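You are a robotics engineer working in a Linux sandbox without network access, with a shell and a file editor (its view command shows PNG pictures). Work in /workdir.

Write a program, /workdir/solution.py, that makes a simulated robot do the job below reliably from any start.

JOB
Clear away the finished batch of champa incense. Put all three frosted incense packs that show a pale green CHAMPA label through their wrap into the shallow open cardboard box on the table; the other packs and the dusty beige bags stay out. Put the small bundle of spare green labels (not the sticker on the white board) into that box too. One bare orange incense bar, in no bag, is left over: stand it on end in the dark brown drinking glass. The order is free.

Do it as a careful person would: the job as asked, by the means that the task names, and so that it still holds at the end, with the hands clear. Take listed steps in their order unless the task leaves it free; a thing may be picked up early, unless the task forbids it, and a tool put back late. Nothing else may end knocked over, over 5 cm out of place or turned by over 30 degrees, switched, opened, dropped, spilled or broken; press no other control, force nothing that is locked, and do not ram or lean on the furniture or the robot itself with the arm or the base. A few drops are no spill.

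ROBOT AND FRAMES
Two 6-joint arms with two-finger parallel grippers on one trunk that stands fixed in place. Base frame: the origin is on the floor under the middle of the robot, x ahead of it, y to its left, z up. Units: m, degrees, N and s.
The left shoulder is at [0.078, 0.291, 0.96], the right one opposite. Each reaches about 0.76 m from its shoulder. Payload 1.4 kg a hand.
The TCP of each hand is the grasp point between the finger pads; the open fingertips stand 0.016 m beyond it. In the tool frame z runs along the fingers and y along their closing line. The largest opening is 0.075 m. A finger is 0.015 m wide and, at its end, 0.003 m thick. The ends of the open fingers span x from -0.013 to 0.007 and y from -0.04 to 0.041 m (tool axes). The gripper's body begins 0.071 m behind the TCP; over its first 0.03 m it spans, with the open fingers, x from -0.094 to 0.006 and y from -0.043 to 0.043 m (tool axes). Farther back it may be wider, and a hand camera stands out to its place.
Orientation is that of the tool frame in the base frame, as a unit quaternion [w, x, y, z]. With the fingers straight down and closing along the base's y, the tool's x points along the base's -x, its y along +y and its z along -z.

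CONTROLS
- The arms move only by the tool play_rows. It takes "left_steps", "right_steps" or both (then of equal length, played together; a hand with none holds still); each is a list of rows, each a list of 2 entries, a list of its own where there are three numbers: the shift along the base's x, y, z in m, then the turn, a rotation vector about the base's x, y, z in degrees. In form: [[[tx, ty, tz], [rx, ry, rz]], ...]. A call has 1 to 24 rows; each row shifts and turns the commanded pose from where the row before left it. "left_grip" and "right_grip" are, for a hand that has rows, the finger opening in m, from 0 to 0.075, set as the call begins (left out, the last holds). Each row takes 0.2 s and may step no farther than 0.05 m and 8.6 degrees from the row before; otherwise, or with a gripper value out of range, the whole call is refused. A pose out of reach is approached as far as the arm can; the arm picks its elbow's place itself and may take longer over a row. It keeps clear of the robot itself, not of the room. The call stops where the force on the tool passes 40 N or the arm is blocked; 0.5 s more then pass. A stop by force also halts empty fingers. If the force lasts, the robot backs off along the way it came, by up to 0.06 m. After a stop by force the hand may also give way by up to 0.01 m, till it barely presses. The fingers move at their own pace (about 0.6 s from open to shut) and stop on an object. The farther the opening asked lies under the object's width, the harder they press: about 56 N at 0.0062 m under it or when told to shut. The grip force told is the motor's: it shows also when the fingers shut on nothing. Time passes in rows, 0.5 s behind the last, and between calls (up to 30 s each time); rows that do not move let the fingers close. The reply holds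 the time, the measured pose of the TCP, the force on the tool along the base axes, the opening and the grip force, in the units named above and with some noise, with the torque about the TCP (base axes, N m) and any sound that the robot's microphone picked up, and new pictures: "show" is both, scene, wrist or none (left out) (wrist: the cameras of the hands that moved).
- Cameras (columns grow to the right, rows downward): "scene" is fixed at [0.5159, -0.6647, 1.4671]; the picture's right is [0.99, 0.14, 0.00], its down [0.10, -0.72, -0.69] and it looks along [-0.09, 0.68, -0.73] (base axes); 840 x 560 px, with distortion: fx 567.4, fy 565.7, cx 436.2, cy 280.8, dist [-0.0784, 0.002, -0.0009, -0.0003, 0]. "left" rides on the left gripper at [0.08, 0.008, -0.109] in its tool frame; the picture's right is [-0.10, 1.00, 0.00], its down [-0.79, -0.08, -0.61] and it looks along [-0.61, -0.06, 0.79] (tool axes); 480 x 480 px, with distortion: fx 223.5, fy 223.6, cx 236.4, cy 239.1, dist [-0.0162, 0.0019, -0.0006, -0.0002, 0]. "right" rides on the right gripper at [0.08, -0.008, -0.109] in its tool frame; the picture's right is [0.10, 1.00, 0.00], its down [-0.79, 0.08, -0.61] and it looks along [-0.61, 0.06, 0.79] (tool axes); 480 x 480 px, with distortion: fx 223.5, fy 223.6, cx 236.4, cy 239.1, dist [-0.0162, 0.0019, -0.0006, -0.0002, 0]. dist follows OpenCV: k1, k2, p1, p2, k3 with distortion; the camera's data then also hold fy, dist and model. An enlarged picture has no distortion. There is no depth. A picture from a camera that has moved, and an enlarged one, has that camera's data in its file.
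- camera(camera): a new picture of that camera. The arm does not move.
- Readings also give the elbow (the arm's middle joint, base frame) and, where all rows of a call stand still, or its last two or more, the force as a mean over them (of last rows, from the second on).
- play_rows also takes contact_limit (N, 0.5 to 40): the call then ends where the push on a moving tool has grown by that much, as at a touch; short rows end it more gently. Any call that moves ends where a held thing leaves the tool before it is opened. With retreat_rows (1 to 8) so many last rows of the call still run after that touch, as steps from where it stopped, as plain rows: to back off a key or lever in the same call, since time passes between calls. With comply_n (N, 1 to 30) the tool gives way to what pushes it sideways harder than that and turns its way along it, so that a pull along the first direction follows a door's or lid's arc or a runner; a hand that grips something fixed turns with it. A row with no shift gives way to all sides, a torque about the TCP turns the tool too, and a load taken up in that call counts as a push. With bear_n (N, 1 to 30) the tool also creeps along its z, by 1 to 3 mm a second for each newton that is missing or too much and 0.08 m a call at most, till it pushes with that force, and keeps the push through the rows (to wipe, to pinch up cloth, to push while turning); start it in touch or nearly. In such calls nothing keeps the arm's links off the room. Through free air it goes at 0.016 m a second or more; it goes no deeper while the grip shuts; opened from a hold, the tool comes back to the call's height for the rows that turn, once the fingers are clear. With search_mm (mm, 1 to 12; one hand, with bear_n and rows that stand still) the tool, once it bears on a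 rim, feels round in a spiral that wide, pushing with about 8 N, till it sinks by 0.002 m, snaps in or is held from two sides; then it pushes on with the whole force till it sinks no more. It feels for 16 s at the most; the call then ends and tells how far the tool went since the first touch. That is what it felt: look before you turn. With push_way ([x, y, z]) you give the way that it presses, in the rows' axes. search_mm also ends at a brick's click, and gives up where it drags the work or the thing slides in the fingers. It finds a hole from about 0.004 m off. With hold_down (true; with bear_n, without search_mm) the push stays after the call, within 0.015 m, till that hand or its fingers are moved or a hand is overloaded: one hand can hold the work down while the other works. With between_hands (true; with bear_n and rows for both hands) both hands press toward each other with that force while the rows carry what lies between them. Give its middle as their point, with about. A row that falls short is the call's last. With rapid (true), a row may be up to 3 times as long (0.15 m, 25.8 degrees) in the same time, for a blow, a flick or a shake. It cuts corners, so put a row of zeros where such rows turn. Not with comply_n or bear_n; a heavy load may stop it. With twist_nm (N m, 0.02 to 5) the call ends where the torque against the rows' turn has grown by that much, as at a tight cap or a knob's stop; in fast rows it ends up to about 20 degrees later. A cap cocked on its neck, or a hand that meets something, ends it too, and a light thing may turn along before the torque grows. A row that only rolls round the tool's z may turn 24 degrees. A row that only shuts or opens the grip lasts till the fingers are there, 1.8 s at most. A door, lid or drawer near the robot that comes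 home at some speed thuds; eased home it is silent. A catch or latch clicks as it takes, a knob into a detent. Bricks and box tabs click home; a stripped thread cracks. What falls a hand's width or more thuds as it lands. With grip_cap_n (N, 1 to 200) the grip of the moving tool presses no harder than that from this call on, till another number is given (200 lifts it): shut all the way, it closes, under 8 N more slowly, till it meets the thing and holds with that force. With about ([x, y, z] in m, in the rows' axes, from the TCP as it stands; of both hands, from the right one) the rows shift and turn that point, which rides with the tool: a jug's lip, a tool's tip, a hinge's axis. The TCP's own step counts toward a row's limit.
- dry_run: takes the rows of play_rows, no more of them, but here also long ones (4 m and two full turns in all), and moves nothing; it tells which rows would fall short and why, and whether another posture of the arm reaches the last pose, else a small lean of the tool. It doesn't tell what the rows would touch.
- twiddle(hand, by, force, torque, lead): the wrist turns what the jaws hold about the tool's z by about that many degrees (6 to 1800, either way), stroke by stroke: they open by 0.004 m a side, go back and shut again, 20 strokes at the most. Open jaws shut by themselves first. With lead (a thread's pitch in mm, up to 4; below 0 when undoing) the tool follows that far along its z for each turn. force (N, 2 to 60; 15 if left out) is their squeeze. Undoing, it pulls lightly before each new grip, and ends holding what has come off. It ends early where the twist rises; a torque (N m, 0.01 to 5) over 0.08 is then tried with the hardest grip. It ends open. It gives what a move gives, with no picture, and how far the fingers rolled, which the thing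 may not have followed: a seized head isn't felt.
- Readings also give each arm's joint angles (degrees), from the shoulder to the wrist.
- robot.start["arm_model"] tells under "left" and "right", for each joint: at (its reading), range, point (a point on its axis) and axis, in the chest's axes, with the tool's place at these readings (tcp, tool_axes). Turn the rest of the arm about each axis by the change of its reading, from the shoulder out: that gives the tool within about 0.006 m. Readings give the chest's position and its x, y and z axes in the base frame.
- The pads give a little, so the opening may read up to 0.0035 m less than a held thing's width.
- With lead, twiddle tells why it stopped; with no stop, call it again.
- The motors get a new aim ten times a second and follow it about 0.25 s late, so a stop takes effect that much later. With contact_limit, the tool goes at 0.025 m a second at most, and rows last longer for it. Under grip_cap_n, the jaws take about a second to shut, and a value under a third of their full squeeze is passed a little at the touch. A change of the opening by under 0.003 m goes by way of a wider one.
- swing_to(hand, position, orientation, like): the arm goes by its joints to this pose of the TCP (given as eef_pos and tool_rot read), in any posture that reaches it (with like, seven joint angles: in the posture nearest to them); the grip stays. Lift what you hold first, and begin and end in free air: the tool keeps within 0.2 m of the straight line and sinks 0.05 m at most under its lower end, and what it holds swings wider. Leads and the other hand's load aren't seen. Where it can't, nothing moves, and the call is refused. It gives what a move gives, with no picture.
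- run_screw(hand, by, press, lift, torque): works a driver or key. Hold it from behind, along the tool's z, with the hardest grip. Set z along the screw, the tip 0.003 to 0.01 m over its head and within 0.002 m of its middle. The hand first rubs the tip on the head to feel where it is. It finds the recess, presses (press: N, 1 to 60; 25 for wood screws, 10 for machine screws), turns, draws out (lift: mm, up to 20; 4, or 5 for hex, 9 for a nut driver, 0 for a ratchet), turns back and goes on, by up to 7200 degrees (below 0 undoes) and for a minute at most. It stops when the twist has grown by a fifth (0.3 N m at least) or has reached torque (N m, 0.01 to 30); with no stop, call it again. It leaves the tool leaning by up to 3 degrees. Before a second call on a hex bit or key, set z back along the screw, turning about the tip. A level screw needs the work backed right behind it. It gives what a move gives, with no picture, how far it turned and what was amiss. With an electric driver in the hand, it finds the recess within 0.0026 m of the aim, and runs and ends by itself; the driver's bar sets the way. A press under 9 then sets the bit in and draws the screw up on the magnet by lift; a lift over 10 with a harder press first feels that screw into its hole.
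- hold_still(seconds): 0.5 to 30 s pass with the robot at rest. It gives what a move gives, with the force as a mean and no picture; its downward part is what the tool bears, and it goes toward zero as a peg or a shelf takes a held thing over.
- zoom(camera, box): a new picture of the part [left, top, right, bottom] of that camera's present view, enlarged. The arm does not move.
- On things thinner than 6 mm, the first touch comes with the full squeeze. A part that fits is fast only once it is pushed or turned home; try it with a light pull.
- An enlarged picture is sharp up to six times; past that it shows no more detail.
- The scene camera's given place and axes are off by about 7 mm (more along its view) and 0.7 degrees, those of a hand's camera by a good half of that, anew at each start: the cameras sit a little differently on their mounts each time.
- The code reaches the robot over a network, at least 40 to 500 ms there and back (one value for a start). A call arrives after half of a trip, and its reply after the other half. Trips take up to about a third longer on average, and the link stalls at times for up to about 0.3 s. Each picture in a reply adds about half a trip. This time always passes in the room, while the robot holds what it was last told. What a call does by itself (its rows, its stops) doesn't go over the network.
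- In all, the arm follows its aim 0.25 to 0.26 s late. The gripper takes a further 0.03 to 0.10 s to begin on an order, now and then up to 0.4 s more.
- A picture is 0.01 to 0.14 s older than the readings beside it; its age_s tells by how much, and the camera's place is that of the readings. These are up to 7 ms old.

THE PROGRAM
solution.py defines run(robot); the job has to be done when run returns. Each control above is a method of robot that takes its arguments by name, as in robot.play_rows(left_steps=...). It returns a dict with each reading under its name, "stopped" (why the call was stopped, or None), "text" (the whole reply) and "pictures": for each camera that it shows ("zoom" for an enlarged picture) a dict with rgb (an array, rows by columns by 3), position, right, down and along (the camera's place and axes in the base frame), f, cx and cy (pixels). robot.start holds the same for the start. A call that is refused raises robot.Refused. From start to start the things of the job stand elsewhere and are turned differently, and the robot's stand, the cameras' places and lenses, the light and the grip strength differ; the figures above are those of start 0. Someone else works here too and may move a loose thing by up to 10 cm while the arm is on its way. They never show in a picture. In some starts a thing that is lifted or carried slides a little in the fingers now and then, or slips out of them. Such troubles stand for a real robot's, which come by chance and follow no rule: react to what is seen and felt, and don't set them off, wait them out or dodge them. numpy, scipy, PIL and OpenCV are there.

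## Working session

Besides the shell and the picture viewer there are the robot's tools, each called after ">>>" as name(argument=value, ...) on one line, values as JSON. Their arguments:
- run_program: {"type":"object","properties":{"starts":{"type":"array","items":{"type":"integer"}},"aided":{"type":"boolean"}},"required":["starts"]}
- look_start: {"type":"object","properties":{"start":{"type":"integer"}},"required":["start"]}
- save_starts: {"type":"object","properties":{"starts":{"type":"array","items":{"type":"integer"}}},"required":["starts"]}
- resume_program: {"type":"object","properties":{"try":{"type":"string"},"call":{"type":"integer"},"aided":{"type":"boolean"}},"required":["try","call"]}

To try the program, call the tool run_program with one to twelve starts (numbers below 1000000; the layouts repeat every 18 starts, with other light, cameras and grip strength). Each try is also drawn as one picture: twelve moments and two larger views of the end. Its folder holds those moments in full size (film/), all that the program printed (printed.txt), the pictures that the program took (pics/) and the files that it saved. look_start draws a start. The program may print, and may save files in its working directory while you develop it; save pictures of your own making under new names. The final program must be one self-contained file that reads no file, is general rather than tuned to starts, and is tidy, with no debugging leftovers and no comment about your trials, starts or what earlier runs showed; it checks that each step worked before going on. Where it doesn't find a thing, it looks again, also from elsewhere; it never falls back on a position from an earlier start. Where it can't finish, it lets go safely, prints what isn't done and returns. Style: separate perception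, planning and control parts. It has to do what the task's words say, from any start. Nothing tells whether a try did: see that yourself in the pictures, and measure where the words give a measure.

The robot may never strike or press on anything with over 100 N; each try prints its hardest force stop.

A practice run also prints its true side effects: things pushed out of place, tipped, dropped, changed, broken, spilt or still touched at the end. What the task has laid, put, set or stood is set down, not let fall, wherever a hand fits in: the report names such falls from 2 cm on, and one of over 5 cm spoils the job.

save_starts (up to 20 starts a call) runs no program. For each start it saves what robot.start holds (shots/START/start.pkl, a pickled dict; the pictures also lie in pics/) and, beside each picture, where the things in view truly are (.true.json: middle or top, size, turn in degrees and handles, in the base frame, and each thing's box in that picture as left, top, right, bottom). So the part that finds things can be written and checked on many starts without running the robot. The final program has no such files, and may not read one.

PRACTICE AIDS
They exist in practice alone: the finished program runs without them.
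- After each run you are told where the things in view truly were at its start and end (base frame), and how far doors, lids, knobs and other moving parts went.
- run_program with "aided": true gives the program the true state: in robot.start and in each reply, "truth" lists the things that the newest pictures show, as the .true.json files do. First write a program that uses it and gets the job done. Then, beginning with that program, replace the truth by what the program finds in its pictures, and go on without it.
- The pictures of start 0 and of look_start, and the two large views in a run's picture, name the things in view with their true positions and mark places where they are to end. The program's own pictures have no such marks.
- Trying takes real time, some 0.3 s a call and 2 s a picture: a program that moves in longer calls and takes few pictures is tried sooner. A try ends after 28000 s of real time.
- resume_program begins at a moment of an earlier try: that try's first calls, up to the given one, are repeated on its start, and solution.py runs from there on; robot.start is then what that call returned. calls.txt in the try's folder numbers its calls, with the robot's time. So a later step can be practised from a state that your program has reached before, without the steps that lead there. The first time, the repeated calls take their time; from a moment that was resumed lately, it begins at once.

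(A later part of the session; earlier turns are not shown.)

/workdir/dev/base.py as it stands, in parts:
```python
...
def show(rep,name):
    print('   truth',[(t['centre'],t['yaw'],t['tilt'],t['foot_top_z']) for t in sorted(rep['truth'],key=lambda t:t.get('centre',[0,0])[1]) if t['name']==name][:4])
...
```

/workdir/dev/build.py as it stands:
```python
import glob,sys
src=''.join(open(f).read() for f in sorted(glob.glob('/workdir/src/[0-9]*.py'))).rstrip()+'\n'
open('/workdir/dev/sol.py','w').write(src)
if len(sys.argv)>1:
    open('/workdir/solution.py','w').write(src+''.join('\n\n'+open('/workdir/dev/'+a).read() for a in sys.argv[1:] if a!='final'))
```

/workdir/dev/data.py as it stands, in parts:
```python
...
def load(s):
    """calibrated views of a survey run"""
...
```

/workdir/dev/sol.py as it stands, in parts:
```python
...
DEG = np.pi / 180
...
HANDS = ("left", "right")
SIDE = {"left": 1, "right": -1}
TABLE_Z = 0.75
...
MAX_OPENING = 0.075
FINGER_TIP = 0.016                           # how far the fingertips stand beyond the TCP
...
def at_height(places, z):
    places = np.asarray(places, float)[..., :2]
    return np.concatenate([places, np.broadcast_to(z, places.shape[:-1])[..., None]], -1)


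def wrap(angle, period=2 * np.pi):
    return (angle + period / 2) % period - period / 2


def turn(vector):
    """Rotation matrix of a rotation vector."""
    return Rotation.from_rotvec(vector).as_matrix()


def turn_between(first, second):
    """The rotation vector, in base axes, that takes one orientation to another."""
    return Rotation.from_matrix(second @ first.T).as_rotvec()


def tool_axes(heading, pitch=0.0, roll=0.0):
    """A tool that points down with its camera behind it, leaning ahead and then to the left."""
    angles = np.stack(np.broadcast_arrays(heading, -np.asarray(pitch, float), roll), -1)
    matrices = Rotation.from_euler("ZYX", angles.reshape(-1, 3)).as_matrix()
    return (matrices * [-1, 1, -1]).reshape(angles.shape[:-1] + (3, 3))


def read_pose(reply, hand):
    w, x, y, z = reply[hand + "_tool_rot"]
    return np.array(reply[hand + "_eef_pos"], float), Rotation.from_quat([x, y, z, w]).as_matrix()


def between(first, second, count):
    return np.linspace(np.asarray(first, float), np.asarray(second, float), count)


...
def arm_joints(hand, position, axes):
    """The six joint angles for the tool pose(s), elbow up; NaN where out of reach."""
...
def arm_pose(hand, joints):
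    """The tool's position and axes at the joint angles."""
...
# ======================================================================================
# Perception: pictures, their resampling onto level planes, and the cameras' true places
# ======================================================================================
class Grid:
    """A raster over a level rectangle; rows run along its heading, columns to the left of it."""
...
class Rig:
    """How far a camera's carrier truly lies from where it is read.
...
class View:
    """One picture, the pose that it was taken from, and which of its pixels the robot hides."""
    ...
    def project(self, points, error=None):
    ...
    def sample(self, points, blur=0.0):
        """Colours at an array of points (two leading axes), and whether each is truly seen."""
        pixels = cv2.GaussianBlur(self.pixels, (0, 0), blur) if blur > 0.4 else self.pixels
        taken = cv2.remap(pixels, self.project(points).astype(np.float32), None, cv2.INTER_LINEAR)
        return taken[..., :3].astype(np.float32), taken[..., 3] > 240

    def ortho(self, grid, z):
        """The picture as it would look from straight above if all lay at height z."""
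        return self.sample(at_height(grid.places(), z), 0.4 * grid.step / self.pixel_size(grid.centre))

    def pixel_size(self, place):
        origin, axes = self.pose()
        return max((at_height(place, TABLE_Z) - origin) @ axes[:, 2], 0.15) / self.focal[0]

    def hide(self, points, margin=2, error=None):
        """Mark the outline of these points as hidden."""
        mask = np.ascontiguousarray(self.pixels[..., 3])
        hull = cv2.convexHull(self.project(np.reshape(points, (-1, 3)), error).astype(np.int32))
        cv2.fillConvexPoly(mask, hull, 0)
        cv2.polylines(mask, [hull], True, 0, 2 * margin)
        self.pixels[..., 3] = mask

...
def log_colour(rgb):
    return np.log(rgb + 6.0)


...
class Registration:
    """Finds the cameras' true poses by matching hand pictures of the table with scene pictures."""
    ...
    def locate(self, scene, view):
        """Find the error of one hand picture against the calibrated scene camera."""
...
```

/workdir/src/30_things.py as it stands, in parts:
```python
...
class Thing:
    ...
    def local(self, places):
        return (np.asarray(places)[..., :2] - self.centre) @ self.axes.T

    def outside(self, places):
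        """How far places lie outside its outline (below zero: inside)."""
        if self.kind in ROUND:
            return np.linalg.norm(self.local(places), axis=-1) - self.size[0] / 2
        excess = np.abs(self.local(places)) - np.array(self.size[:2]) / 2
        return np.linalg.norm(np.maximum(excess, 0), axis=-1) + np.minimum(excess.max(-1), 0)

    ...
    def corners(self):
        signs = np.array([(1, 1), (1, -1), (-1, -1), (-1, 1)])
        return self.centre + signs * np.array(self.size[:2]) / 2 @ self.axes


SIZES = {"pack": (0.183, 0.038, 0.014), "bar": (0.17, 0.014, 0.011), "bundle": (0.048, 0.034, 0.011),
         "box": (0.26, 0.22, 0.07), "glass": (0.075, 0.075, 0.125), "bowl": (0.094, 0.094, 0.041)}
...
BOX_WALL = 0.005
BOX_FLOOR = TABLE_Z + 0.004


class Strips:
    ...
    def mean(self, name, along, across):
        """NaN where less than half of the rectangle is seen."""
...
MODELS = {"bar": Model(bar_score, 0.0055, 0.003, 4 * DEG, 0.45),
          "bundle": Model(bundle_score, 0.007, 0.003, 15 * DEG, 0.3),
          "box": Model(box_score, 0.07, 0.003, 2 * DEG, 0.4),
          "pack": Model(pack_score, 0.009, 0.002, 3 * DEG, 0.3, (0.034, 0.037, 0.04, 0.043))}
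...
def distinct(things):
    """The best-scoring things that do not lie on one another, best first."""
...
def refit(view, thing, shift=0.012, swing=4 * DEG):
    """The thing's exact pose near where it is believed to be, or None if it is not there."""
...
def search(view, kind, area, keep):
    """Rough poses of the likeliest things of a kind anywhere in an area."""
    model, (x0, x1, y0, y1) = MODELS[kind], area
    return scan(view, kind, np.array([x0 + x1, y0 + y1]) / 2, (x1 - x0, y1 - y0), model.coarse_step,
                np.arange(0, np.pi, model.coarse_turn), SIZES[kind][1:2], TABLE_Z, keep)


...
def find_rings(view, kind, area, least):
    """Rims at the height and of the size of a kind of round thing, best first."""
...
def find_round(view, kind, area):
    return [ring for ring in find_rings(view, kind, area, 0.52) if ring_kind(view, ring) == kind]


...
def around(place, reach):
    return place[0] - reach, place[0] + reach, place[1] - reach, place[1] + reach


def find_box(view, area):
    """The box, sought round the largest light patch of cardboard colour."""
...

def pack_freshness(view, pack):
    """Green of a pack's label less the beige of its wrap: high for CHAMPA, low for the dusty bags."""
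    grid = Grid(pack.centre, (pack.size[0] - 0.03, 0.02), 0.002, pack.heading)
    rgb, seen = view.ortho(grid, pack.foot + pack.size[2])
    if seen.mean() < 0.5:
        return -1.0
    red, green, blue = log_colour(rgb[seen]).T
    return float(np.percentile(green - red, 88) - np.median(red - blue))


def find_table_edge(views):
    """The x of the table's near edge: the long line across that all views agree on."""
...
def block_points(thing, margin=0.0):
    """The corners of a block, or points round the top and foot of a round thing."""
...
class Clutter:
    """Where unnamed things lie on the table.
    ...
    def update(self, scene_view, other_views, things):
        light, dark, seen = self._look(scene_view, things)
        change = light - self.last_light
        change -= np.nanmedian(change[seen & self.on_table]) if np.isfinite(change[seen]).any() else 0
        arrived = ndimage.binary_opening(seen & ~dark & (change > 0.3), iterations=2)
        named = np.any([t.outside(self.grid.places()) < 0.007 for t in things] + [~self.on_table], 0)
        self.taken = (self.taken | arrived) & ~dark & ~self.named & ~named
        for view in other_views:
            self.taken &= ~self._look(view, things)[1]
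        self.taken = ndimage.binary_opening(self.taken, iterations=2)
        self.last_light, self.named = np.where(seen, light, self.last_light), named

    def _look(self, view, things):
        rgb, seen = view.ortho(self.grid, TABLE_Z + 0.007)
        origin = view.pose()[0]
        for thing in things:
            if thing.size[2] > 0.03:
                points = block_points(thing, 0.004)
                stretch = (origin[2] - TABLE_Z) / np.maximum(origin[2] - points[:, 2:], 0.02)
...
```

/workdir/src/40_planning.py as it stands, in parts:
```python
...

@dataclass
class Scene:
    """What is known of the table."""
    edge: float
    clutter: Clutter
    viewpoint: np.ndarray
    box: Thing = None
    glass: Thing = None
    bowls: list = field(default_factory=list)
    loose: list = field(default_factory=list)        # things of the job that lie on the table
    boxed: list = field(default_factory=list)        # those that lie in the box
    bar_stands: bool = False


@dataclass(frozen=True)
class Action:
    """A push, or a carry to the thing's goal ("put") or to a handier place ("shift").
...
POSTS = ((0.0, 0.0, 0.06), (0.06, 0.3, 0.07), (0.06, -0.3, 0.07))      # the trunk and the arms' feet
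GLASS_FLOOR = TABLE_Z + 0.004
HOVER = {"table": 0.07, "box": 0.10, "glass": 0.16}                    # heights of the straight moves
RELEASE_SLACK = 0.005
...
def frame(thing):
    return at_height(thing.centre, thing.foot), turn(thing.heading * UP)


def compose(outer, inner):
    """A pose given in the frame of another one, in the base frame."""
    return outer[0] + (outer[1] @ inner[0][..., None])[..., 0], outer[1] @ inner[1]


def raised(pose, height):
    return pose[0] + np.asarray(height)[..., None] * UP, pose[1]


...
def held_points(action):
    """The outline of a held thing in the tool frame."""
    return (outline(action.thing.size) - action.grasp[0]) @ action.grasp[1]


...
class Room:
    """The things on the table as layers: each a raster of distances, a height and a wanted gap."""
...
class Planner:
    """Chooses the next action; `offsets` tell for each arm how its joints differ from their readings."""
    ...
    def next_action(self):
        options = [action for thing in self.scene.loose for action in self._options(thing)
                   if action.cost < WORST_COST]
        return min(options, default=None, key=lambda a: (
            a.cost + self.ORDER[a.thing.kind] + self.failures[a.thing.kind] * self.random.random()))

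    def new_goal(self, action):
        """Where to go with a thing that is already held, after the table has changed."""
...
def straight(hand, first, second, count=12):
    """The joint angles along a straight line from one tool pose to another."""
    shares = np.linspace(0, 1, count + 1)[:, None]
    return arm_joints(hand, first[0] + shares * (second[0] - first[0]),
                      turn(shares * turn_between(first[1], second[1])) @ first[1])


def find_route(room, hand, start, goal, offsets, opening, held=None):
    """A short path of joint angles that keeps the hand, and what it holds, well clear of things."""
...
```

```bash
cd /workdir; python - <<'E'
p='src/40_planning.py'; s=open(p).read()
a=s.index('@dataclass\nclass Scene'); b=s.index('@dataclass(frozen=True)\nclass Action')
s=s[:a]+s[b:]
s=s.replace('GLASS_FLOOR = TABLE_Z + 0.004\n','').replace('"glass": 0.16} ','"glass": 0.175}')
open(p,'w').write(s)
p='src/30_things.py'; s=open(p).read()
s=s.replace('BOX_FLOOR = TABLE_Z + 0.004\n','BOX_FLOOR = TABLE_Z + 0.004\nGLASS_FLOOR = TABLE_Z + 0.004\n')
s=s.replace('''        for view in other_views:
            self.taken &= ~self._look(view, things)[1]
        self.taken = ndimage.binary_opening(self.taken, iterations=2)
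        self.last_light, self.named = np.where(seen, light, self.last_light), named
''','''        self.last_light, self.named = np.where(seen, light, self.last_light), named
        self.clear(other_views, things)

    def clear(self, views, things):
        for view in views:
            self.taken &= ~self._look(view, things)[1]
        self.taken = ndimage.binary_opening(self.taken, iterations=2)
''')
s=s.replace('''def pack_freshness(''','''def bar_contrast(view, feet, tops, shares):
    """How well an orange bar from each foot to its top stands out, along these shares of it."""
    origin = view.pose()[0]
    across = np.cross(tops - feet, feet - origin)
    across /= np.linalg.norm(across, axis=1, keepdims=True)
    spine = feet[:, None] + shares[:, None] * (tops - feet)[:, None]
    offsets = np.array([-0.0135, -0.004, 0.0, 0.004, 0.0135])
    points = spine[:, :, None] + offsets[:, None] * across[:, None, None]
    rgb, _ = view.sample(points.reshape(len(feet), -1, 3), 0.001 / view.pixel_size(feet[0]))
    logs = log_colour(rgb).reshape(len(feet), len(shares), len(offsets), 3)
    looks = np.stack([logs[..., 0], 2 * (logs[..., 0] - logs[..., 2])], -1)
    core = looks[:, :, 1:4]
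    own = np.median(core[:, shares > 0], axis=(1, 2))[:, None, None]
    unlike = np.tanh(np.linalg.norm(looks - own, axis=-1) / 0.35)
    sides = unlike[:, shares > 0][..., [0, 4]].mean((1, 2)) - 1.5 * unlike[:, shares > 0, 1:4].mean((1, 2))
    end = unlike[:, shares < 0, 1:4].mean((1, 2)) if (shares < 0).any() else sides
    return np.clip(own[:, 0, 0, 1] / 1.2, 0, 1) * (0.6 * sides + 0.4 * end)


def find_bar_foot(view, foot, top):
    """How far across the line of sight a hanging bar's foot lies from where it is expected."""
    across = np.linalg.svd((foot - view.pose()[0])[None])[2][1:]
    steps = np.arange(-0.036, 0.037, 0.0015)
    shifts = np.array(list(itertools.product(steps, steps))) @ across
    shares = np.r_[np.linspace(-0.11, -0.06, 4), np.linspace(0.03, 0.15, 6), np.linspace(0.2, 0.6, 8)]
    scores = bar_contrast(view, foot + shifts, top + 0.7 * shifts, shares)
    scores -= 0.05 * (np.linalg.norm(shifts, axis=1) / 0.03) ** 2
    return shifts[scores.argmax()], float(scores.max())


def bar_in_glass(view, glass):
    """How well a bar that stands or leans in the glass shows round the height of the rim."""
    places = np.array(list(itertools.product(np.arange(-0.036, 0.037, 0.003), repeat=2)))
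    places = places[np.linalg.norm(places, axis=1) < 0.036]
    feet = np.vstack([at_height(glass.centre - share * places, GLASS_FLOOR) for share in (-0.5, 0, 0.5)])
    ways = np.tile(at_height(glass.centre + places, TABLE_Z + glass.size[2]), (3, 1)) - feet
    tops = feet + SIZES["bar"][0] * ways / np.linalg.norm(ways, axis=1, keepdims=True)
    return float(bar_contrast(view, feet, tops, np.linspace(0.72, 0.97, 10)).max())


def covers_box_floor(view, box, thing):
    """The share of a thing's expected outline, as far as the walls show it, that is not cardboard."""
    grid = Grid(thing.centre, np.array(thing.size[:2]) + 0.02, 0.002, thing.heading)
    z = thing.foot + thing.size[2]
    rgb, seen = view.ortho(grid, z)
    origin = view.pose()[0]
    at_rim = grid.places() + (origin[:2] - grid.places()) * (TABLE_Z + box.size[2] - z) / (origin[2] - z)
    seen &= box.outside(at_rim) < -0.008
    logs = log_colour(rgb[seen])
    return float(np.mean(logs[:, 0] - logs[:, 2] < 0.45)) if seen.mean() > 0.2 else None


def pack_freshness(''')
open(p,'w').write(s)
E
cat > src/35_survey.py <<'E'
# ======================================================================================
# Perception: keeping track of the whole table
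# ======================================================================================

@dataclass
class Scene:
    """What is known of the table."""
    edge: float
    clutter: Clutter
    viewpoint: np.ndarray
    box: Thing = None
    glass: Thing = None
    bowls: list = field(default_factory=list)
    loose: list = field(default_factory=list)        # things of the job that lie on the table
    boxed: list = field(default_factory=list)        # those that lie in the box
    bar_stands: bool = False

    def to_do(self, kind):
        """How many things of a kind are not yet where they belong."""
        done = sum(thing.kind == kind for thing in self.boxed) + (kind == "bar" and self.bar_stands)
        return COUNTS[kind] - done

    def unseen(self):
        """The kinds of things that are needed and have not been found."""
        lost = [kind for kind in COUNTS if sum(thing.kind == kind for thing in self.loose) < self.to_do(kind)]
        return lost + [kind for kind in ("box", "glass") if getattr(self, kind) is None]

    def things(self):
        return [thing for thing in (self.box, self.glass, *self.bowls, *self.loose) if thing]


COUNTS = {"bar": 1, "pack": 3, "bundle": 1}


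def turned_like(thing, earlier):
    """The same pose, with the one of its two headings that is nearer to the earlier one."""
    return replace(thing, heading=earlier.heading + wrap(thing.heading - earlier.heading, np.pi))


class Eyes:
    """Takes and reads the pictures."""

    def __init__(self, robot):
        self.robot = robot
        self.rigs = {name: Rig() for name in ("scene",) + HANDS}
        self.registration = Registration(self.rigs)
        self.scene = self.overview = None
        self.reply, self.close_ups = robot.start, []

    def view(self, reply, camera):
        if camera == "scene":
            self.reply, self.close_ups = reply, []
        return View(reply["pictures"][camera], camera, self.rigs[camera], reply)

    def calibrate(self, reply, hand_views):
        overview = self.view(reply, "scene")
        self.registration.calibrate(overview, hand_views)
        edge = find_table_edge([overview, *hand_views])
        self.scene = Scene(edge, Clutter(edge), overview.pose()[0])

    def located(self, reply, hand, held=None):
        """A hand's picture with its true pose; `held` are tool-frame points of a thing in that hand."""
        view = self.view(reply, hand)
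        if held is not None:
            view.hide(view.tool[0] + held @ view.tool[1].T, 20, np.zeros(6))
        self.registration.locate(self.overview, view)
        return view

    def close_up(self, view, points):
        """An enlarged part of the newest scene picture that shows these points."""
        if view.camera != "scene":
            return view
        for close in self.close_ups:
            pixels = close.project(points)
            if (pixels > 0).all() and (pixels < close.pixels.shape[1::-1]).all():
                return close
        pixels, whole = view.project(points), np.array(view.pixels.shape[1::-1])
        size = whole * np.clip((1.5 * np.ptp(pixels, axis=0) / whole).max(), 0.25, 1)
        corner = np.clip((pixels.min(0) + pixels.max(0) - size) / 2, 0, whole - size)
        zoom = self.robot.zoom(camera="scene", box=[int(v) for v in (*corner, *(corner + size))])
        self.close_ups.append(View(zoom["pictures"]["zoom"], "scene", self.rigs["scene"], self.reply))
        return self.close_ups[-1]

    def survey(self, reply, hand_views=()):
        """Find everything anew, in a scene picture with the arms out of the way and in hand pictures."""
        scene, self.overview = self.scene, self.view(reply, "scene")
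        views, area = [self.overview, *hand_views], (scene.edge - 0.02, 0.8, -0.55, 0.42)
        self.find_holders(views)
        for view in views:
            for bowl in find_round(view, "bowl", area):
                others = [b for b in scene.bowls if np.linalg.norm(b.centre - bowl.centre) > 0.13]
                if view is self.overview or len(others) == len(scene.bowls) < 2:
                    scene.bowls = others + [bowl]
        earlier, scene.loose = scene.loose, []
        for kind, find in (("pack", self._packs), ("bar", self._small), ("bundle", self._small)):
            found = []
            for view in views:
                if len(found) < scene.to_do(kind):
                    new = find(view, kind, area, [thing for thing in earlier if thing.kind == kind])
                    found += [t for t in new if all(other.outside(t.centre) > 0 for other in found)]
            scene.loose += found[:scene.to_do(kind)]
        scene.clutter.update(self.overview, hand_views, scene.things())

    def find_holders(self, views):
        """Find the box and the glass; what lies in the box goes with it."""
        scene, area = self.scene, (self.scene.edge, 0.8, -0.45, 0.4)
        old, box, glass = scene.box, None, None
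        for view in views:
            box = box or (old and refit(view, old)) or find_box(view, area)
            near = find_rings(view, "glass", around(scene.glass.centre, 0.012), 0.45) if scene.glass else []
            glass = glass or next(iter(near or find_round(view, "glass", area)), None)
        if old and box:
            box = turned_like(box, old)
            scene.boxed = [replace(t, centre=box.centre + old.local(t.centre) @ box.axes,
                                   heading=t.heading + box.heading - old.heading) for t in scene.boxed]
        scene.box, scene.glass = box or old, glass or scene.glass
        return bool(box), bool(glass)

    def _off_box(self, things):
        return [thing for thing in things if not self.scene.box or self.scene.box.outside(thing.centre) > 0]

    def _sharpened(self, view, things):
        found = [refit(self.close_up(view, block_points(thing, 0.025)), thing) for thing in things]
        return distinct([thing for thing in found if thing])

    def _packs(self, view, kind, area, earlier):
        """Packs with a green label, without the dusty bags that have a greenish stain."""
        rough = self._off_box(earlier + search(view, kind, area, 10))
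        fresh = [pack_freshness(view, pack) for pack in rough]
        rough = [pack for pack, value in zip(rough, fresh) if value > max(fresh) - 0.14 and pack.score > 0.25]
        return [pack for pack in self._sharpened(view, distinct(rough)[:6]) if pack.score > 0.55]

    def _small(self, view, kind, area, earlier):
        apart = [t for t in self.scene.things() if t.kind != "glass"]
        rough = [t for t in earlier + search(view, kind, area, 6)
                 if t.score > 0.7 * MODELS[kind].least and all(other.outside(t.centre) > 0 for other in apart)]
        return self._sharpened(view, distinct(rough)[:2])[:1]

    def confirm(self, thing, views):
        """The exact pose of a thing that is about to be touched, or None if it is no longer there."""
        for view in views:
            found = refit(self.close_up(view, block_points(thing, 0.025)), thing)
            if found and found.score > 0.6 * thing.score:
                return replace(turned_like(found, thing), size=thing.size)
        return None

    def bar_foot_error(self, view, foot, top):
        """The true place of a hanging bar's foot less the expected one, or None if it is not seen."""
        points = np.array([foot, top])[:, None] + 0.045 * np.vstack([np.eye(3), -np.eye(3)])
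        shift, score = find_bar_foot(self.close_up(view, points.reshape(-1, 3)), foot, top)
        return shift if score > 0.3 else None

    def bar_is_in_glass(self, view):
        tall = replace(self.scene.glass, size=(0.1, 0.1, 0.18))
        return bar_in_glass(self.close_up(view, block_points(tall)), self.scene.glass) > 0.3


E
cat > src/50_control.py <<'E'
# ======================================================================================
# Control
# ======================================================================================

class Trouble(Exception):
    """A step has not worked out."""


class Body:
    """Moves the arms along paths of true joint angles and minds what they have been told."""

    ROW_SHIFT, ROW_TURN, MOST_ROWS = 0.046, 8 * DEG, 24
    STILL = [[0.0, 0.0, 0.0], [0.0, 0.0, 0.0]]
    SAG = 0.012                              # how far a soft arm stays behind when it turns to rise

    def __init__(self, robot, rigs):
        self.robot, self.rigs, self.reply = robot, rigs, robot.start
        self.aims = {hand: read_pose(robot.start, hand) for hand in HANDS}
        self.posture_errors = {hand: np.zeros(6) for hand in HANDS}

    def offsets(self, hand):
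        return self.rigs[hand].error + self.posture_errors[hand]

    def joints(self, hand):
        return arm_joints(hand, *read_pose(self.reply, hand)) + self.offsets(hand)

    def pose(self, hand):
        return arm_pose(hand, self.joints(hand))

    def width(self, hand):
        return self.reply[hand + "_grip_width"]

    def lag(self, hand):
        """How far the joints rest behind their command."""
        return arm_joints(hand, *self.aims[hand]) - arm_joints(hand, *read_pose(self.reply, hand))

    def follow(self, paths, grips=None, show="none"):
        """Play a path for one hand or for both; the hands come to rest before a picture."""
        rows = {hand: self._rows(hand, path) for hand, path in paths.items()}
        count = max(map(len, rows.values())) + (1 if show == "none" else 2)
        calls = np.array_split(np.arange(count), -(-count // self.MOST_ROWS))
        for part in calls:
            steps = {hand: [own[k] if k < len(own) else self.STILL for k in part] for hand, own in rows.items()}
            self._play(steps, grips or {}, show if part is calls[-1] else "none")
        return self.reply

    def move(self, hand, pose, lead=0.0, **options):
        """Go straight to a pose; `lead` makes up for a lag that is known."""
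        start = arm_pose(hand, arm_joints(hand, *self.aims[hand]) + self.offsets(hand) - lead)
        return self.follow({hand: straight(hand, start, pose) + lead}, **options)

    def grip(self, hand, opening):
        self._play({hand: [self.STILL]}, {hand: opening}, "none")
        return self.width(hand)

    def rise(self, hand, height, **options):
        return self.move(hand, raised(self.pose(hand), height + self.SAG), **options)

    def touch_down(self, hand, pose, press, further=0):
        """Come down to a pose and a little beyond; tells how far above the pose the hand has stopped.

        The joints' friction keeps the hand behind its command, so the lag is measured on the way
        and made up for.  While nothing holds the hand back it goes on, by `further` steps at most.
        """
        self.move(hand, raised(pose, 0.024))
        lead = self.lag(hand)
        for step in range(further + 1):
            if self.pose(hand)[0][2] - pose[0][2] > 0.045:
                break
            depth = press + 0.01 * step
            self.move(hand, raised(pose, -depth), lead)
            if self.pose(hand)[0][2] - pose[0][2] + depth > 0.005:
                break
        return self.pose(hand)[0][2] - pose[0][2], lead

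    def _rows(self, hand, path):
        joints = np.vstack([arm_joints(hand, *self.aims[hand]), path[1:] - self.offsets(hand)])
        if not np.isfinite(joints).all():
            raise Trouble("a pose is out of reach")
        position, axes = arm_pose(hand, joints)
        effort = np.maximum(np.linalg.norm(np.diff(position, axis=0), axis=1) / self.ROW_SHIFT,
                            Rotation.from_matrix(axes[1:] @ axes[:-1].transpose(0, 2, 1)).magnitude() / self.ROW_TURN)
        progress = np.r_[0, np.cumsum(effort + 1e-9)]
        marks = np.linspace(0, progress[-1], int(np.ceil(progress[-1])) + 1)
        position, axes = arm_pose(hand, np.array([np.interp(marks, progress, angles) for angles in joints.T]).T)
        return [[(position[k + 1] - position[k]).tolist(), (turn_between(axes[k], axes[k + 1]) / DEG).tolist()]
                for k in range(len(marks) - 1)]

    def _play(self, steps, grips, show):
        arguments = {hand + "_steps": rows for hand, rows in steps.items()}
        arguments.update({hand + "_grip": float(opening) for hand, opening in grips.items()})
        self.reply = self.robot.play_rows(show=show, **arguments)
        short = any("out of reach" in key for key in self.reply)
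        for hand, rows in steps.items():
            for shift, rotation in rows:
                position, axes = self.aims[hand]
                self.aims[hand] = position + shift, turn(np.array(rotation) * DEG) @ axes
            if short or self.reply["stopped"]:
                self.aims[hand] = read_pose(self.reply, hand)
        if short or self.reply["stopped"]:
            raise Trouble(self.reply["stopped"] or "a pose is out of reach")


E
cat > src/60_job.py <<'E'
# ======================================================================================
# The job
# ======================================================================================

class Job:
    """Looks, does the best next action, and looks again, until all is done."""

    MOST_ACTIONS, MOST_FAILURES = 30, 12
    PARK = (0.2, 0.44, 1.02)                 # the left hand's; the right one's is opposite
    # Pairs of places for the left and the right hand to look down from.
    LOOKOUTS = (((0.43, 0.16, 0.94), (0.35, -0.2, 0.96)), ((0.33, 0.3, 0.98), (0.39, -0.08, 0.97)),
                ((0.34, 0.04, 0.97), (0.33, -0.36, 0.98)))
    GRIP_WIDTHS = {"bar": (0.007, 0.02), "pack": (0.026, 0.048), "bundle": (0.026, 0.054)}

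    def __init__(self, robot):
        self.eyes = Eyes(robot)
        self.body = Body(robot, self.eyes.rigs)
        self.failures = dict.fromkeys(COUNTS, 0)
        self.unconfirmed = []
        self.held = None

    @property
    def scene(self):
        return self.eyes.scene

    def work(self):
        self.get_bearings()
        lookouts = 0
        for _ in range(self.MOST_ACTIONS):
            if not self.undone() or sum(self.failures.values()) >= self.MOST_FAILURES:
                return
            action = None if self.needs_looking() else self.planner().next_action()
            if action is None and lookouts < 2 * len(self.LOOKOUTS):
                self.look_around(self.LOOKOUTS[lookouts % len(self.LOOKOUTS)])
                lookouts += 1
                continue
            if action is None:
                return
            lookouts = 0
            self.attempt(action)

    def undone(self):
        return [kind for kind in COUNTS if self.scene is None or self.scene.to_do(kind)]

    def needs_looking(self):
        return bool({"box", "glass"} & set(self.scene.unseen()))

    def planner(self):
        return Planner(self.scene, {hand: self.eyes.rigs[hand].error for hand in HANDS}, self.failures)

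    # ---- looking ----

    def get_bearings(self):
        """Calibrate the cameras against each other and take stock of the table."""
        views = [self.eyes.view(self.body.reply, hand) for hand in HANDS]
        reply = self.go_upright(self.LOOKOUTS[0], "wrist")
        views += [self.eyes.view(reply, hand) for hand in HANDS]
        reply = self.park_both()
        self.eyes.calibrate(reply, views)
        self.eyes.survey(reply, views[::-1])

    def look_around(self, places):
        reply = self.go_upright(places, "wrist")
        views = [self.eyes.located(reply, hand) for hand in HANDS]
        self.eyes.survey(self.park_both(), views)

    def go_upright(self, places, show):
        """Take both hands, high over everything, to these places."""
        goals = [arm_joints(hand, np.array(place), tool_axes(0.0)) for hand, place in zip(HANDS, places)]
        return self.body.follow({hand: between(self.body.joints(hand), goal, 30)
                                 for hand, goal in zip(HANDS, goals)}, show=show)

    def park_both(self):
        return self.go_upright([np.array(self.PARK) * [1, SIDE[hand], 1] for hand in HANDS], "scene")

    # ---- moving ----

    def travel(self, hand, pose, opening, show, without=None):
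        """Go through the air to a pose, with the fingers at an opening unless they hold something."""
        self.body.posture_errors[hand] = np.zeros(6)
        held = held_points(self.held) if self.held else None
        route = find_route(Room(self.scene, without), hand, self.body.joints(hand), arm_joints(hand, *pose),
                           self.body.offsets(hand), opening, held)
        return self.body.follow({hand: route}, {} if self.held else {hand: opening}, show)

    def park(self, hand):
        pose = np.array(self.PARK) * [1, SIDE[hand], 1], tool_axes(0.0)
        return self.travel(hand, pose, self.body.width(hand), "scene")

    def locate_hand(self, reply, hand):
        view = self.eyes.located(reply, hand, held_points(self.held) if self.held else None)
        self.body.posture_errors[hand] = view.own_error
        return view

    def holders_moved(self, view):
        before = self.scene.box, self.scene.glass
        self.eyes.find_holders([view])
        return any(np.abs(old.corners() - new.corners()).max() > 0.012
                   for old, new in zip(before, (self.scene.box, self.scene.glass)))

    # ---- actions ----

    def attempt(self, action):
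        """Do an action, get the arm out of the way, and see what has come of it."""
        placed = None
        try:
            action = self.hover_over(action)
            if action.kind == "push":
                self.push(action)
            else:
                self.pick(action)
                placed = self.place(action)
        except Trouble as trouble:
            print(f"The {action.thing.kind} needs another try: {trouble}.")
            self.failures[action.thing.kind] += 1
            self.back_off(action.hand)
        reply = self.park(action.hand)
        if placed:
            self.check_placed(placed, self.eyes.view(reply, "scene"))
        self.eyes.survey(reply)

    def hover_over(self, action):
        """Go above the thing and take a last look; gives the action for where the thing truly lies."""
        hand, thing = action.hand, action.thing
        pose = raised(compose(frame(thing), action.grasp), HOVER["table"])
        reply = self.travel(hand, pose, action.opening, "both")
        close, whole = self.locate_hand(reply, hand), self.eyes.view(reply, "scene")
        self.scene.clutter.clear([close], self.scene.things())
        if self.holders_moved(whole):
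            raise Trouble("the box or the glass has been moved")
        found = self.eyes.confirm(thing, [close, whole])
        if found is None and not any(np.linalg.norm(thing.centre - c) < 0.006 for c in self.unconfirmed):
            self.unconfirmed.append(thing.centre)
            raise Trouble("it is not where it was seen")
        found = found or thing
        self.scene.loose = [found if other is thing else other for other in self.scene.loose]
        return replace(action, thing=found)

    def push(self, action):
        hand, pack = action.hand, action.thing
        start = compose(frame(pack), action.grasp)
        height, lead = self.body.touch_down(hand, start, 0.002)
        if height > 0.009:
            raise Trouble("the fingers have not got down behind it")
        way = pack.axes[0] * ((action.goal[0][:2] - pack.centre) @ pack.axes[0])
        self.body.move(hand, (start[0] + at_height(way, 0), start[1]), lead)
        self.body.rise(hand, HOVER["table"])

    def pick(self, action):
        hand, (least, most) = action.hand, self.GRIP_WIDTHS[action.thing.kind]
        height, _ = self.body.touch_down(hand, compose(frame(action.thing), action.grasp), 0.004)
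        if height > 0.012:
            raise Trouble("the fingers have not got down beside it")
        if not least < self.body.grip(hand, 0.0) < most:
            self.body.grip(hand, action.opening)
            raise Trouble("the fingers have not closed on it")
        self.held = action
        self.body.rise(hand, HOVER["table"])
        self.check_held()

    def check_held(self):
        if self.body.width(self.held.hand) < self.GRIP_WIDTHS[self.held.thing.kind][0]:
            raise Trouble("it has slipped from the fingers")

    def place(self, action):
        """Carry the held thing to its goal and set it down; gives it if it now is where it belongs."""
        hand, thing = action.hand, action.thing
        for _ in range(3):
            where = "table" if action.kind == "shift" else "glass" if thing.kind == "bar" else "box"
            pose = compose(action.goal, action.grasp)
            reply = self.travel(hand, raised(pose, HOVER[where]), action.width, "both", thing)
            self.check_held()
            whole = self.eyes.view(reply, "scene")
            if not self.holders_moved(whole):
                break
            self.held = action = self.planner().new_goal(action)
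            self.body.rise(hand, 0.01)
        else:
            raise Trouble("its place keeps changing")
        if where == "glass":
            pose = self.aim_bar(action, pose, whole)
        else:
            self.locate_hand(reply, hand)
        height, _ = self.body.touch_down(hand, pose, 0.007, further=3 if where == "glass" else 2)
        self.check_held()
        if height > 0.028:
            raise Trouble("something is in the way where it should go")
        self.let_go(hand, 0.014 if where == "glass" else RELEASE_SLACK)
        self.body.rise(hand, min(HOVER[where], 0.1))
        position, axes = action.goal
        placed = replace(thing, centre=position[:2], heading=np.arctan2(axes[1, 0], axes[0, 0]), foot=position[2])
        return placed if action.kind == "put" else None

    def aim_bar(self, action, pose, view):
        """Bring the hanging bar's foot over the middle of the glass; gives the corrected goal of the tool."""
        hand, (length, _, height) = action.hand, action.thing.size
        ends = (np.array([(-length, 0, height), (length, 0, height)]) / 2 - action.grasp[0]) @ action.grasp[1]
        ends = ends[np.argsort(ends @ pose[1][2])]
        for above in (0.155, None):
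            position, axes = self.body.pose(hand)
            error = self.eyes.bar_foot_error(view, *(position + ends @ axes.T))
            if error is None:
                raise Trouble("its foot is not seen over the glass")
            corrected = pose[0] - error, pose[1]
            if above:
                view = self.eyes.view(self.body.move(hand, raised(corrected, above), show="scene"), "scene")
        return corrected

    def let_go(self, hand, slack):
        self.body.grip(hand, min(self.body.width(hand) + 0.002 + 2 * slack, MAX_OPENING))
        self.held = None

    def back_off(self, hand):
        """After trouble: rise clear of everything, and lay what is still held down on the table."""
        if self.held and self.body.width(hand) < self.GRIP_WIDTHS[self.held.thing.kind][0]:
            self.held = None
        lowest = self.body.pose(hand)[0][2] - FINGER_TIP
        self.body.rise(hand, max(TABLE_Z + HOVER["box"] - lowest, 0.0))
        if self.held:
            self.held = self.planner().new_goal(self.held)
            self.place(self.held)

    def check_placed(self, thing, view):
        self.eyes.find_holders([view])
        if thing.kind == "bar":
            self.scene.bar_stands = self.eyes.bar_is_in_glass(view)
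            return
        share = covers_box_floor(view, self.scene.box, thing)
        if share is None or share > 0.2:
            self.scene.boxed.append(thing)


def run(robot):
    job = Job(robot)
    job.work()
    for kind in job.undone():
        print(f"Not done: {kind}.")
E
cat > dev/log.py <<'E'
import pickle as _pk, time as _tm, traceback as _tb, sys as _sys
np.set_printoptions(precision=0, suppress=True, linewidth=200)
_F = open('trace.txt', 'w')
def _say(*a): print(*a, file=_F, flush=True)
class _Rec:
    def __init__(s, r):
        s.r = r; s.start = r.start; s.Refused = r.Refused; s.n = 0; s.f = open('log.pkl', 'wb'); _pk.dump(('start', {}, r.start), s.f); s.t0 = _tm.time(); s.truth = r.start.get('truth'); s.last = r.start
    def __getattr__(s, name):
        def call(**k):
            t = _tm.time(); rep = getattr(s.r, name)(**k); s.n += 1; _pk.dump((name, k, rep), s.f); s.f.flush()
            if name == 'play_rows':
                s.last = rep; h = 'left' if 'left_steps' in k else 'right'
                _say(f'   #{s.n} {h} rows {len(k[h+"_steps"])} wall {_tm.time()-t:.0f}/{_tm.time()-s.t0:.0f} t {rep["clock"]} p', np.array(rep[h+'_eef_pos'])*1000, 'F', np.array(rep[h+'_force']), 'w', rep[h+'_grip_width'], rep['stopped'] or '')
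            return rep
        return call
def _th(t): return 'None' if t is None else f'{t.kind} {t.centre*1000} {np.degrees(t.heading):.0f} s{t.score:.2f}'
def _spy(owner, name, show):
    f = getattr(owner, name) if owner else globals()[name]
    def g(*a, **k):
        r = f(*a, **k); _say(name, show(r, *a)); return r
    setattr(owner, name, g) if owner else globals().__setitem__(name, g)
def _act(a):
    if a is None: return 'None'
    p, R = compose(frame(a.thing), a.grasp); q, S = compose(a.goal, a.grasp)
    return f"==== {a.kind} {_th(a.thing)} {a.hand} pitch {np.degrees(np.arcsin(-R[2,0])):.0f} at {p*1000} open {a.opening*1000:.0f} to {q*1000} cost {a.cost:.1f}"
_spy(Planner, 'next_action', lambda r, *a: _act(r))
_spy(Planner, 'new_goal', lambda r, *a: _act(r))
_spy(Eyes, 'survey', lambda r, e, *a: ' | '.join(map(_th, e.scene.things())))
_spy(Eyes, 'calibrate', lambda r, e, *a: f'edge {e.scene.edge:.3f} ' + str([np.degrees(e.rigs[h].error).round(1).tolist() for h in HANDS]))
_spy(Registration, 'locate', lambda r, s, sc, v: f'n {r} shift {(arm_pose(v.camera, v.joints+v.rig.error+v.own_error)[0]-arm_pose(v.camera, v.joints+v.rig.error)[0])*1000} own {np.degrees(v.own_error).round(1).tolist()}')
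_spy(Eyes, 'confirm', lambda r, e, t, vs: _th(r) + ' | wrist: ' + _th(refit(vs[0], t)))
_spy(Eyes, 'find_holders', lambda r, e, vs: f'{r} {_th(e.scene.box)} {_th(e.scene.glass)}')
_spy(Body, 'touch_down', lambda r, b, h, p, *a: f'height {r[0]*1000:.1f} off {(b.pose(h)[0]-p[0])*1000}')
_spy(None, 'find_bar_foot', lambda r, v, f, t: f'{r[0]*1000} s{r[1]:.2f} expected foot {f*1000} top {t*1000}')
_spy(None, 'bar_in_glass', lambda r, *a: f'{r:.2f}')
_spy(None, 'covers_box_floor', lambda r, *a: r)
_run = run
def run(robot):
    try: _run(_Rec(robot))
    except Exception: _say(_tb.format_exc()); print(_tb.format_exc()[-400:])
E
cd dev; python build.py log.py; cat > fake.py <<'E'
# dry test of the logic on recorded survey pictures (no physics)
import sys,pickle,glob,os,numpy as np
from scipy.spatial.transform import Rotation as Rot
os.chdir('/tmp'); sys.path.insert(0,'/workdir'); import solution as S
L=pickle.load(open(glob.glob(f'/workdir/runs/00[67]_start{sys.argv[1]}/log.pkl')[0],'rb'))
class R:
    Refused=KeyError; start=L[0][1]; n=0
    def __init__(s): s.p={h:S.read_pose(s.start,h) for h in S.HANDS}; s.w={h:0.075 for h in S.HANDS}
    def play_rows(s,show='none',**k):
        s.n+=1; r=dict(L[min(s.n,2)][1]); r['pictures']={**L[1][1]['pictures'],**L[2][1]['pictures']}
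        if s.n>int(sys.argv[2]): raise SystemExit
        for h in S.HANDS:
            for t,v in k.get(h+'_steps',[]):
                assert np.linalg.norm(t)<=0.05 and np.linalg.norm(v)<=8.6,(t,v); s.p[h]=(s.p[h][0]+t,S.turn(np.radians(v))@s.p[h][1])
            if h+'_grip' in k: s.w[h]=k[h+'_grip'] or (0.013 if s.n<10 else 0.035)
            if s.n>2: r[h+'_eef_pos']=s.p[h][0].tolist(); r[h+'_tool_rot']=np.roll(Rot.from_matrix(s.p[h][1]).as_quat(),1).tolist(); r[h+'_grip_width']=s.w[h]
        return r
    def zoom(s,camera,box): return {'pictures':{'zoom':L[2][1]['pictures']['scene']}}
S.run(R())
E
python fake.py 22 14; cat /tmp/trace.txt | cut -c1-330
```

```text
   #1 left rows 6 wall 0/0 t 1.6 p [356. 200. 924.] F [-3.  0.  1.] w 0.0749 
   #2 left rows 11 wall 0/0 t 3.8 p [ 199.  440. 1018.] F [ 0. -1. -3.] w 0.0749 
calibrate edge 0.205 [[0.1, -0.4, 0.5, -1.5, -1.4, -2.5], [0.1, 0.7, -0.1, 0.2, -0.5, -0.5]]
find_holders (True, True) box [ 359. -151.] 85 s0.76 glass [547. -63.] 0 s0.67
survey box [ 359. -151.] 85 s0.76 | glass [547. -63.] 0 s0.67 | bowl [ 336. -420.] 0 s0.89 | bowl [562. 287.] 0 s0.73 | pack [381. 167.] -6 s0.94 | pack [387. 204.] -5 s0.78 | pack [375. 244.] -5 s0.71 | bar [340.  88.] 2 s0.85 | bundle [591. 184.] -8 s0.88
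next_action ==== put bar [340.  88.] 2 s0.85 left pitch -9 at [404.  90. 767.] open 46 to [543. -52. 902.] cost 2.7
   #5 left rows 15 wall 0/29 t 3.8 p [402.  94. 837.] F [ 0. -1. -3.] w 0.046 
locate n 185 shift [-3. -4.  4.] own [0.9, -0.6, -0.0, 0.4, 0.4, 0.6]
find_holders (True, True) box [ 359. -151.] 86 s0.79 glass [547. -63.] 0 s0.68
confirm bar [343.  87.] 5 s0.83 | wrist: bar [343.  87.] 5 s0.83
   #6 left rows 3 wall 0/31 t 3.8 p [406. 101. 786.] F [ 0. -1. -3.] w 0.046 
   #7 left rows 2 wall 0/31 t 3.8 p [406. 101. 758.] F [ 0. -1. -3.] w 0.046 
touch_down height -4.0 off [ 0. -0. -4.]
   #8 left rows 1 wall 0/31 t 3.8 p [406. 101. 758.] F [ 0. -1. -3.] w 0.013 
   #9 left rows 3 wall 0/31 t 3.8 p [407. 101. 841.] F [ 0. -1. -3.] w 0.013 
   #10 left rows 17 wall 0/31 t 3.8 p [ 545.  -50. 1072.] F [ 0. -1. -3.] w 0.013 
find_holders (True, True) box [ 359. -151.] 86 s0.74 glass [547. -63.] 0 s0.68
find_bar_foot [ -9. -16.   2.] s0.50 expected foot [547. -63. 929.] top [ 547.  -63. 1099.]
   #12 left rows 3 wall 0/31 t 3.8 p [ 554.  -35. 1049.] F [ 0. -1. -3.] w 0.013 
find_bar_foot [-25. -30.   7.] s0.40 expected foot [556. -47. 907.] top [ 556.  -47. 1077.]
   #14 left rows 5 wall 0/31 t 3.8 p [570. -20. 913.] F [ 0. -1. -3.] w 0.013 
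   #15 left rows 2 wall 0/31 t 3.8 p [570. -20. 882.] F [ 0. -1. -3.] w 0.013 
   #16 left rows 2 wall 0/31 t 3.8 p [570. -20. 872.] F [ 0. -1. -3.] w 0.013 
   #17 left rows 2 wall 0/31 t 3.8 p [570. -20. 862.] F [ 0. -1. -3.] w 0.013 
   #18 left rows 2 wall 0/31 t 3.8 p [570. -20. 852.] F [ 0. -1. -3.] w 0.013 
touch_down height -37.0 off [  0.   0. -37.]
```

```bash
cd /workdir; ls runs/006_start22/pics | head -30; cat runs/006_start22/calls.txt | cut -c1-150; du -sh runs/006_start22; python - <<'E'
import pickle,cv2,numpy as np
L=pickle.load(open('runs/006_start22/log.pkl','rb'))
import glob
for f in sorted(glob.glob('runs/006_start22/pics/*.png')):
    im=cv2.imread(f)[...,::-1]
    print(f,[(i,c) for i,(t,r) in enumerate(L) for c,p in r['pictures'].items() if p['rgb'].shape==im.shape and (p['rgb']==im).all()], im.shape)
E
```

```text
000_left.json
000_left.png
000_right.json
000_right.png
000_scene.json
000_scene.png
001_left.json
001_left.png
001_right.json
001_right.png
002_scene.json
002_scene.png
003_zoom.json
003_zoom.png
004_zoom.json
004_zoom.png
005_zoom.json
005_zoom.png
006_zoom.json
006_zoom.png
007_zoom.json
007_zoom.png
1 1.6 s play_rows
2 3.8 s play_rows
3 3.9 s zoom
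4 3.9 s zoom
5 4.0 s zoom
6 4.1 s zoom
7 4.2 s zoom
22M	runs/006_start22
runs/006_start22/pics/000_left.png [(0, 'left')] (480, 480, 3)
runs/006_start22/pics/000_right.png [(0, 'right')] (480, 480, 3)
runs/006_start22/pics/000_scene.png [(0, 'scene')] (560, 840, 3)
runs/006_start22/pics/001_left.png [(1, 'left')] (480, 480, 3)
runs/006_start22/pics/001_right.png [(1, 'right')] (480, 480, 3)
runs/006_start22/pics/002_scene.png [(2, 'scene')] (560, 840, 3)
runs/006_start22/pics/003_zoom.png [(3, 'zoom')] (564, 840, 3)
runs/006_start22/pics/004_zoom.png [(4, 'zoom')] (564, 840, 3)
runs/006_start22/pics/005_zoom.png [(5, 'zoom')] (564, 840, 3)
runs/006_start22/pics/006_zoom.png [(6, 'zoom')] (564, 840, 3)
runs/006_start22/pics/007_zoom.png [(7, 'zoom')] (564, 840, 3)
```

```bash
cd /workdir/dev; python - <<'E'
s=open('log.py').read()
s=s.replace("class _Rec:","def _lean(r): return {**r, 'pictures': {c: {k: v for k, v in p.items() if k != 'rgb'} for c, p in r.get('pictures', {}).items()}}\nclass _Rec:")
s=s.replace("_pk.dump(('start', {}, r.start), s.f)","_pk.dump(('start', {}, _lean(r.start)), s.f)").replace("_pk.dump((name, k, rep), s.f)","_pk.dump((name, k, _lean(rep)), s.f)")
open('log.py','w').write(s)
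open('short.py','w').write('Job.MOST_FAILURES = 3\nJob.MOST_ACTIONS = 11\n')
E
python build.py log.py short.py; python fake.py 22 6; tail -n 3 /tmp/trace.txt | cut -c1-200
```

```text
   #7 left rows 2 wall 0/23 t 3.8 p [406. 101. 758.] F [ 0. -1. -3.] w 0.046 
touch_down height -4.0 off [ 0. -0. -4.]
   #8 left rows 1 wall 0/23 t 3.8 p [406. 101. 758.] F [ 0. -1. -3.] w 0.013 
```

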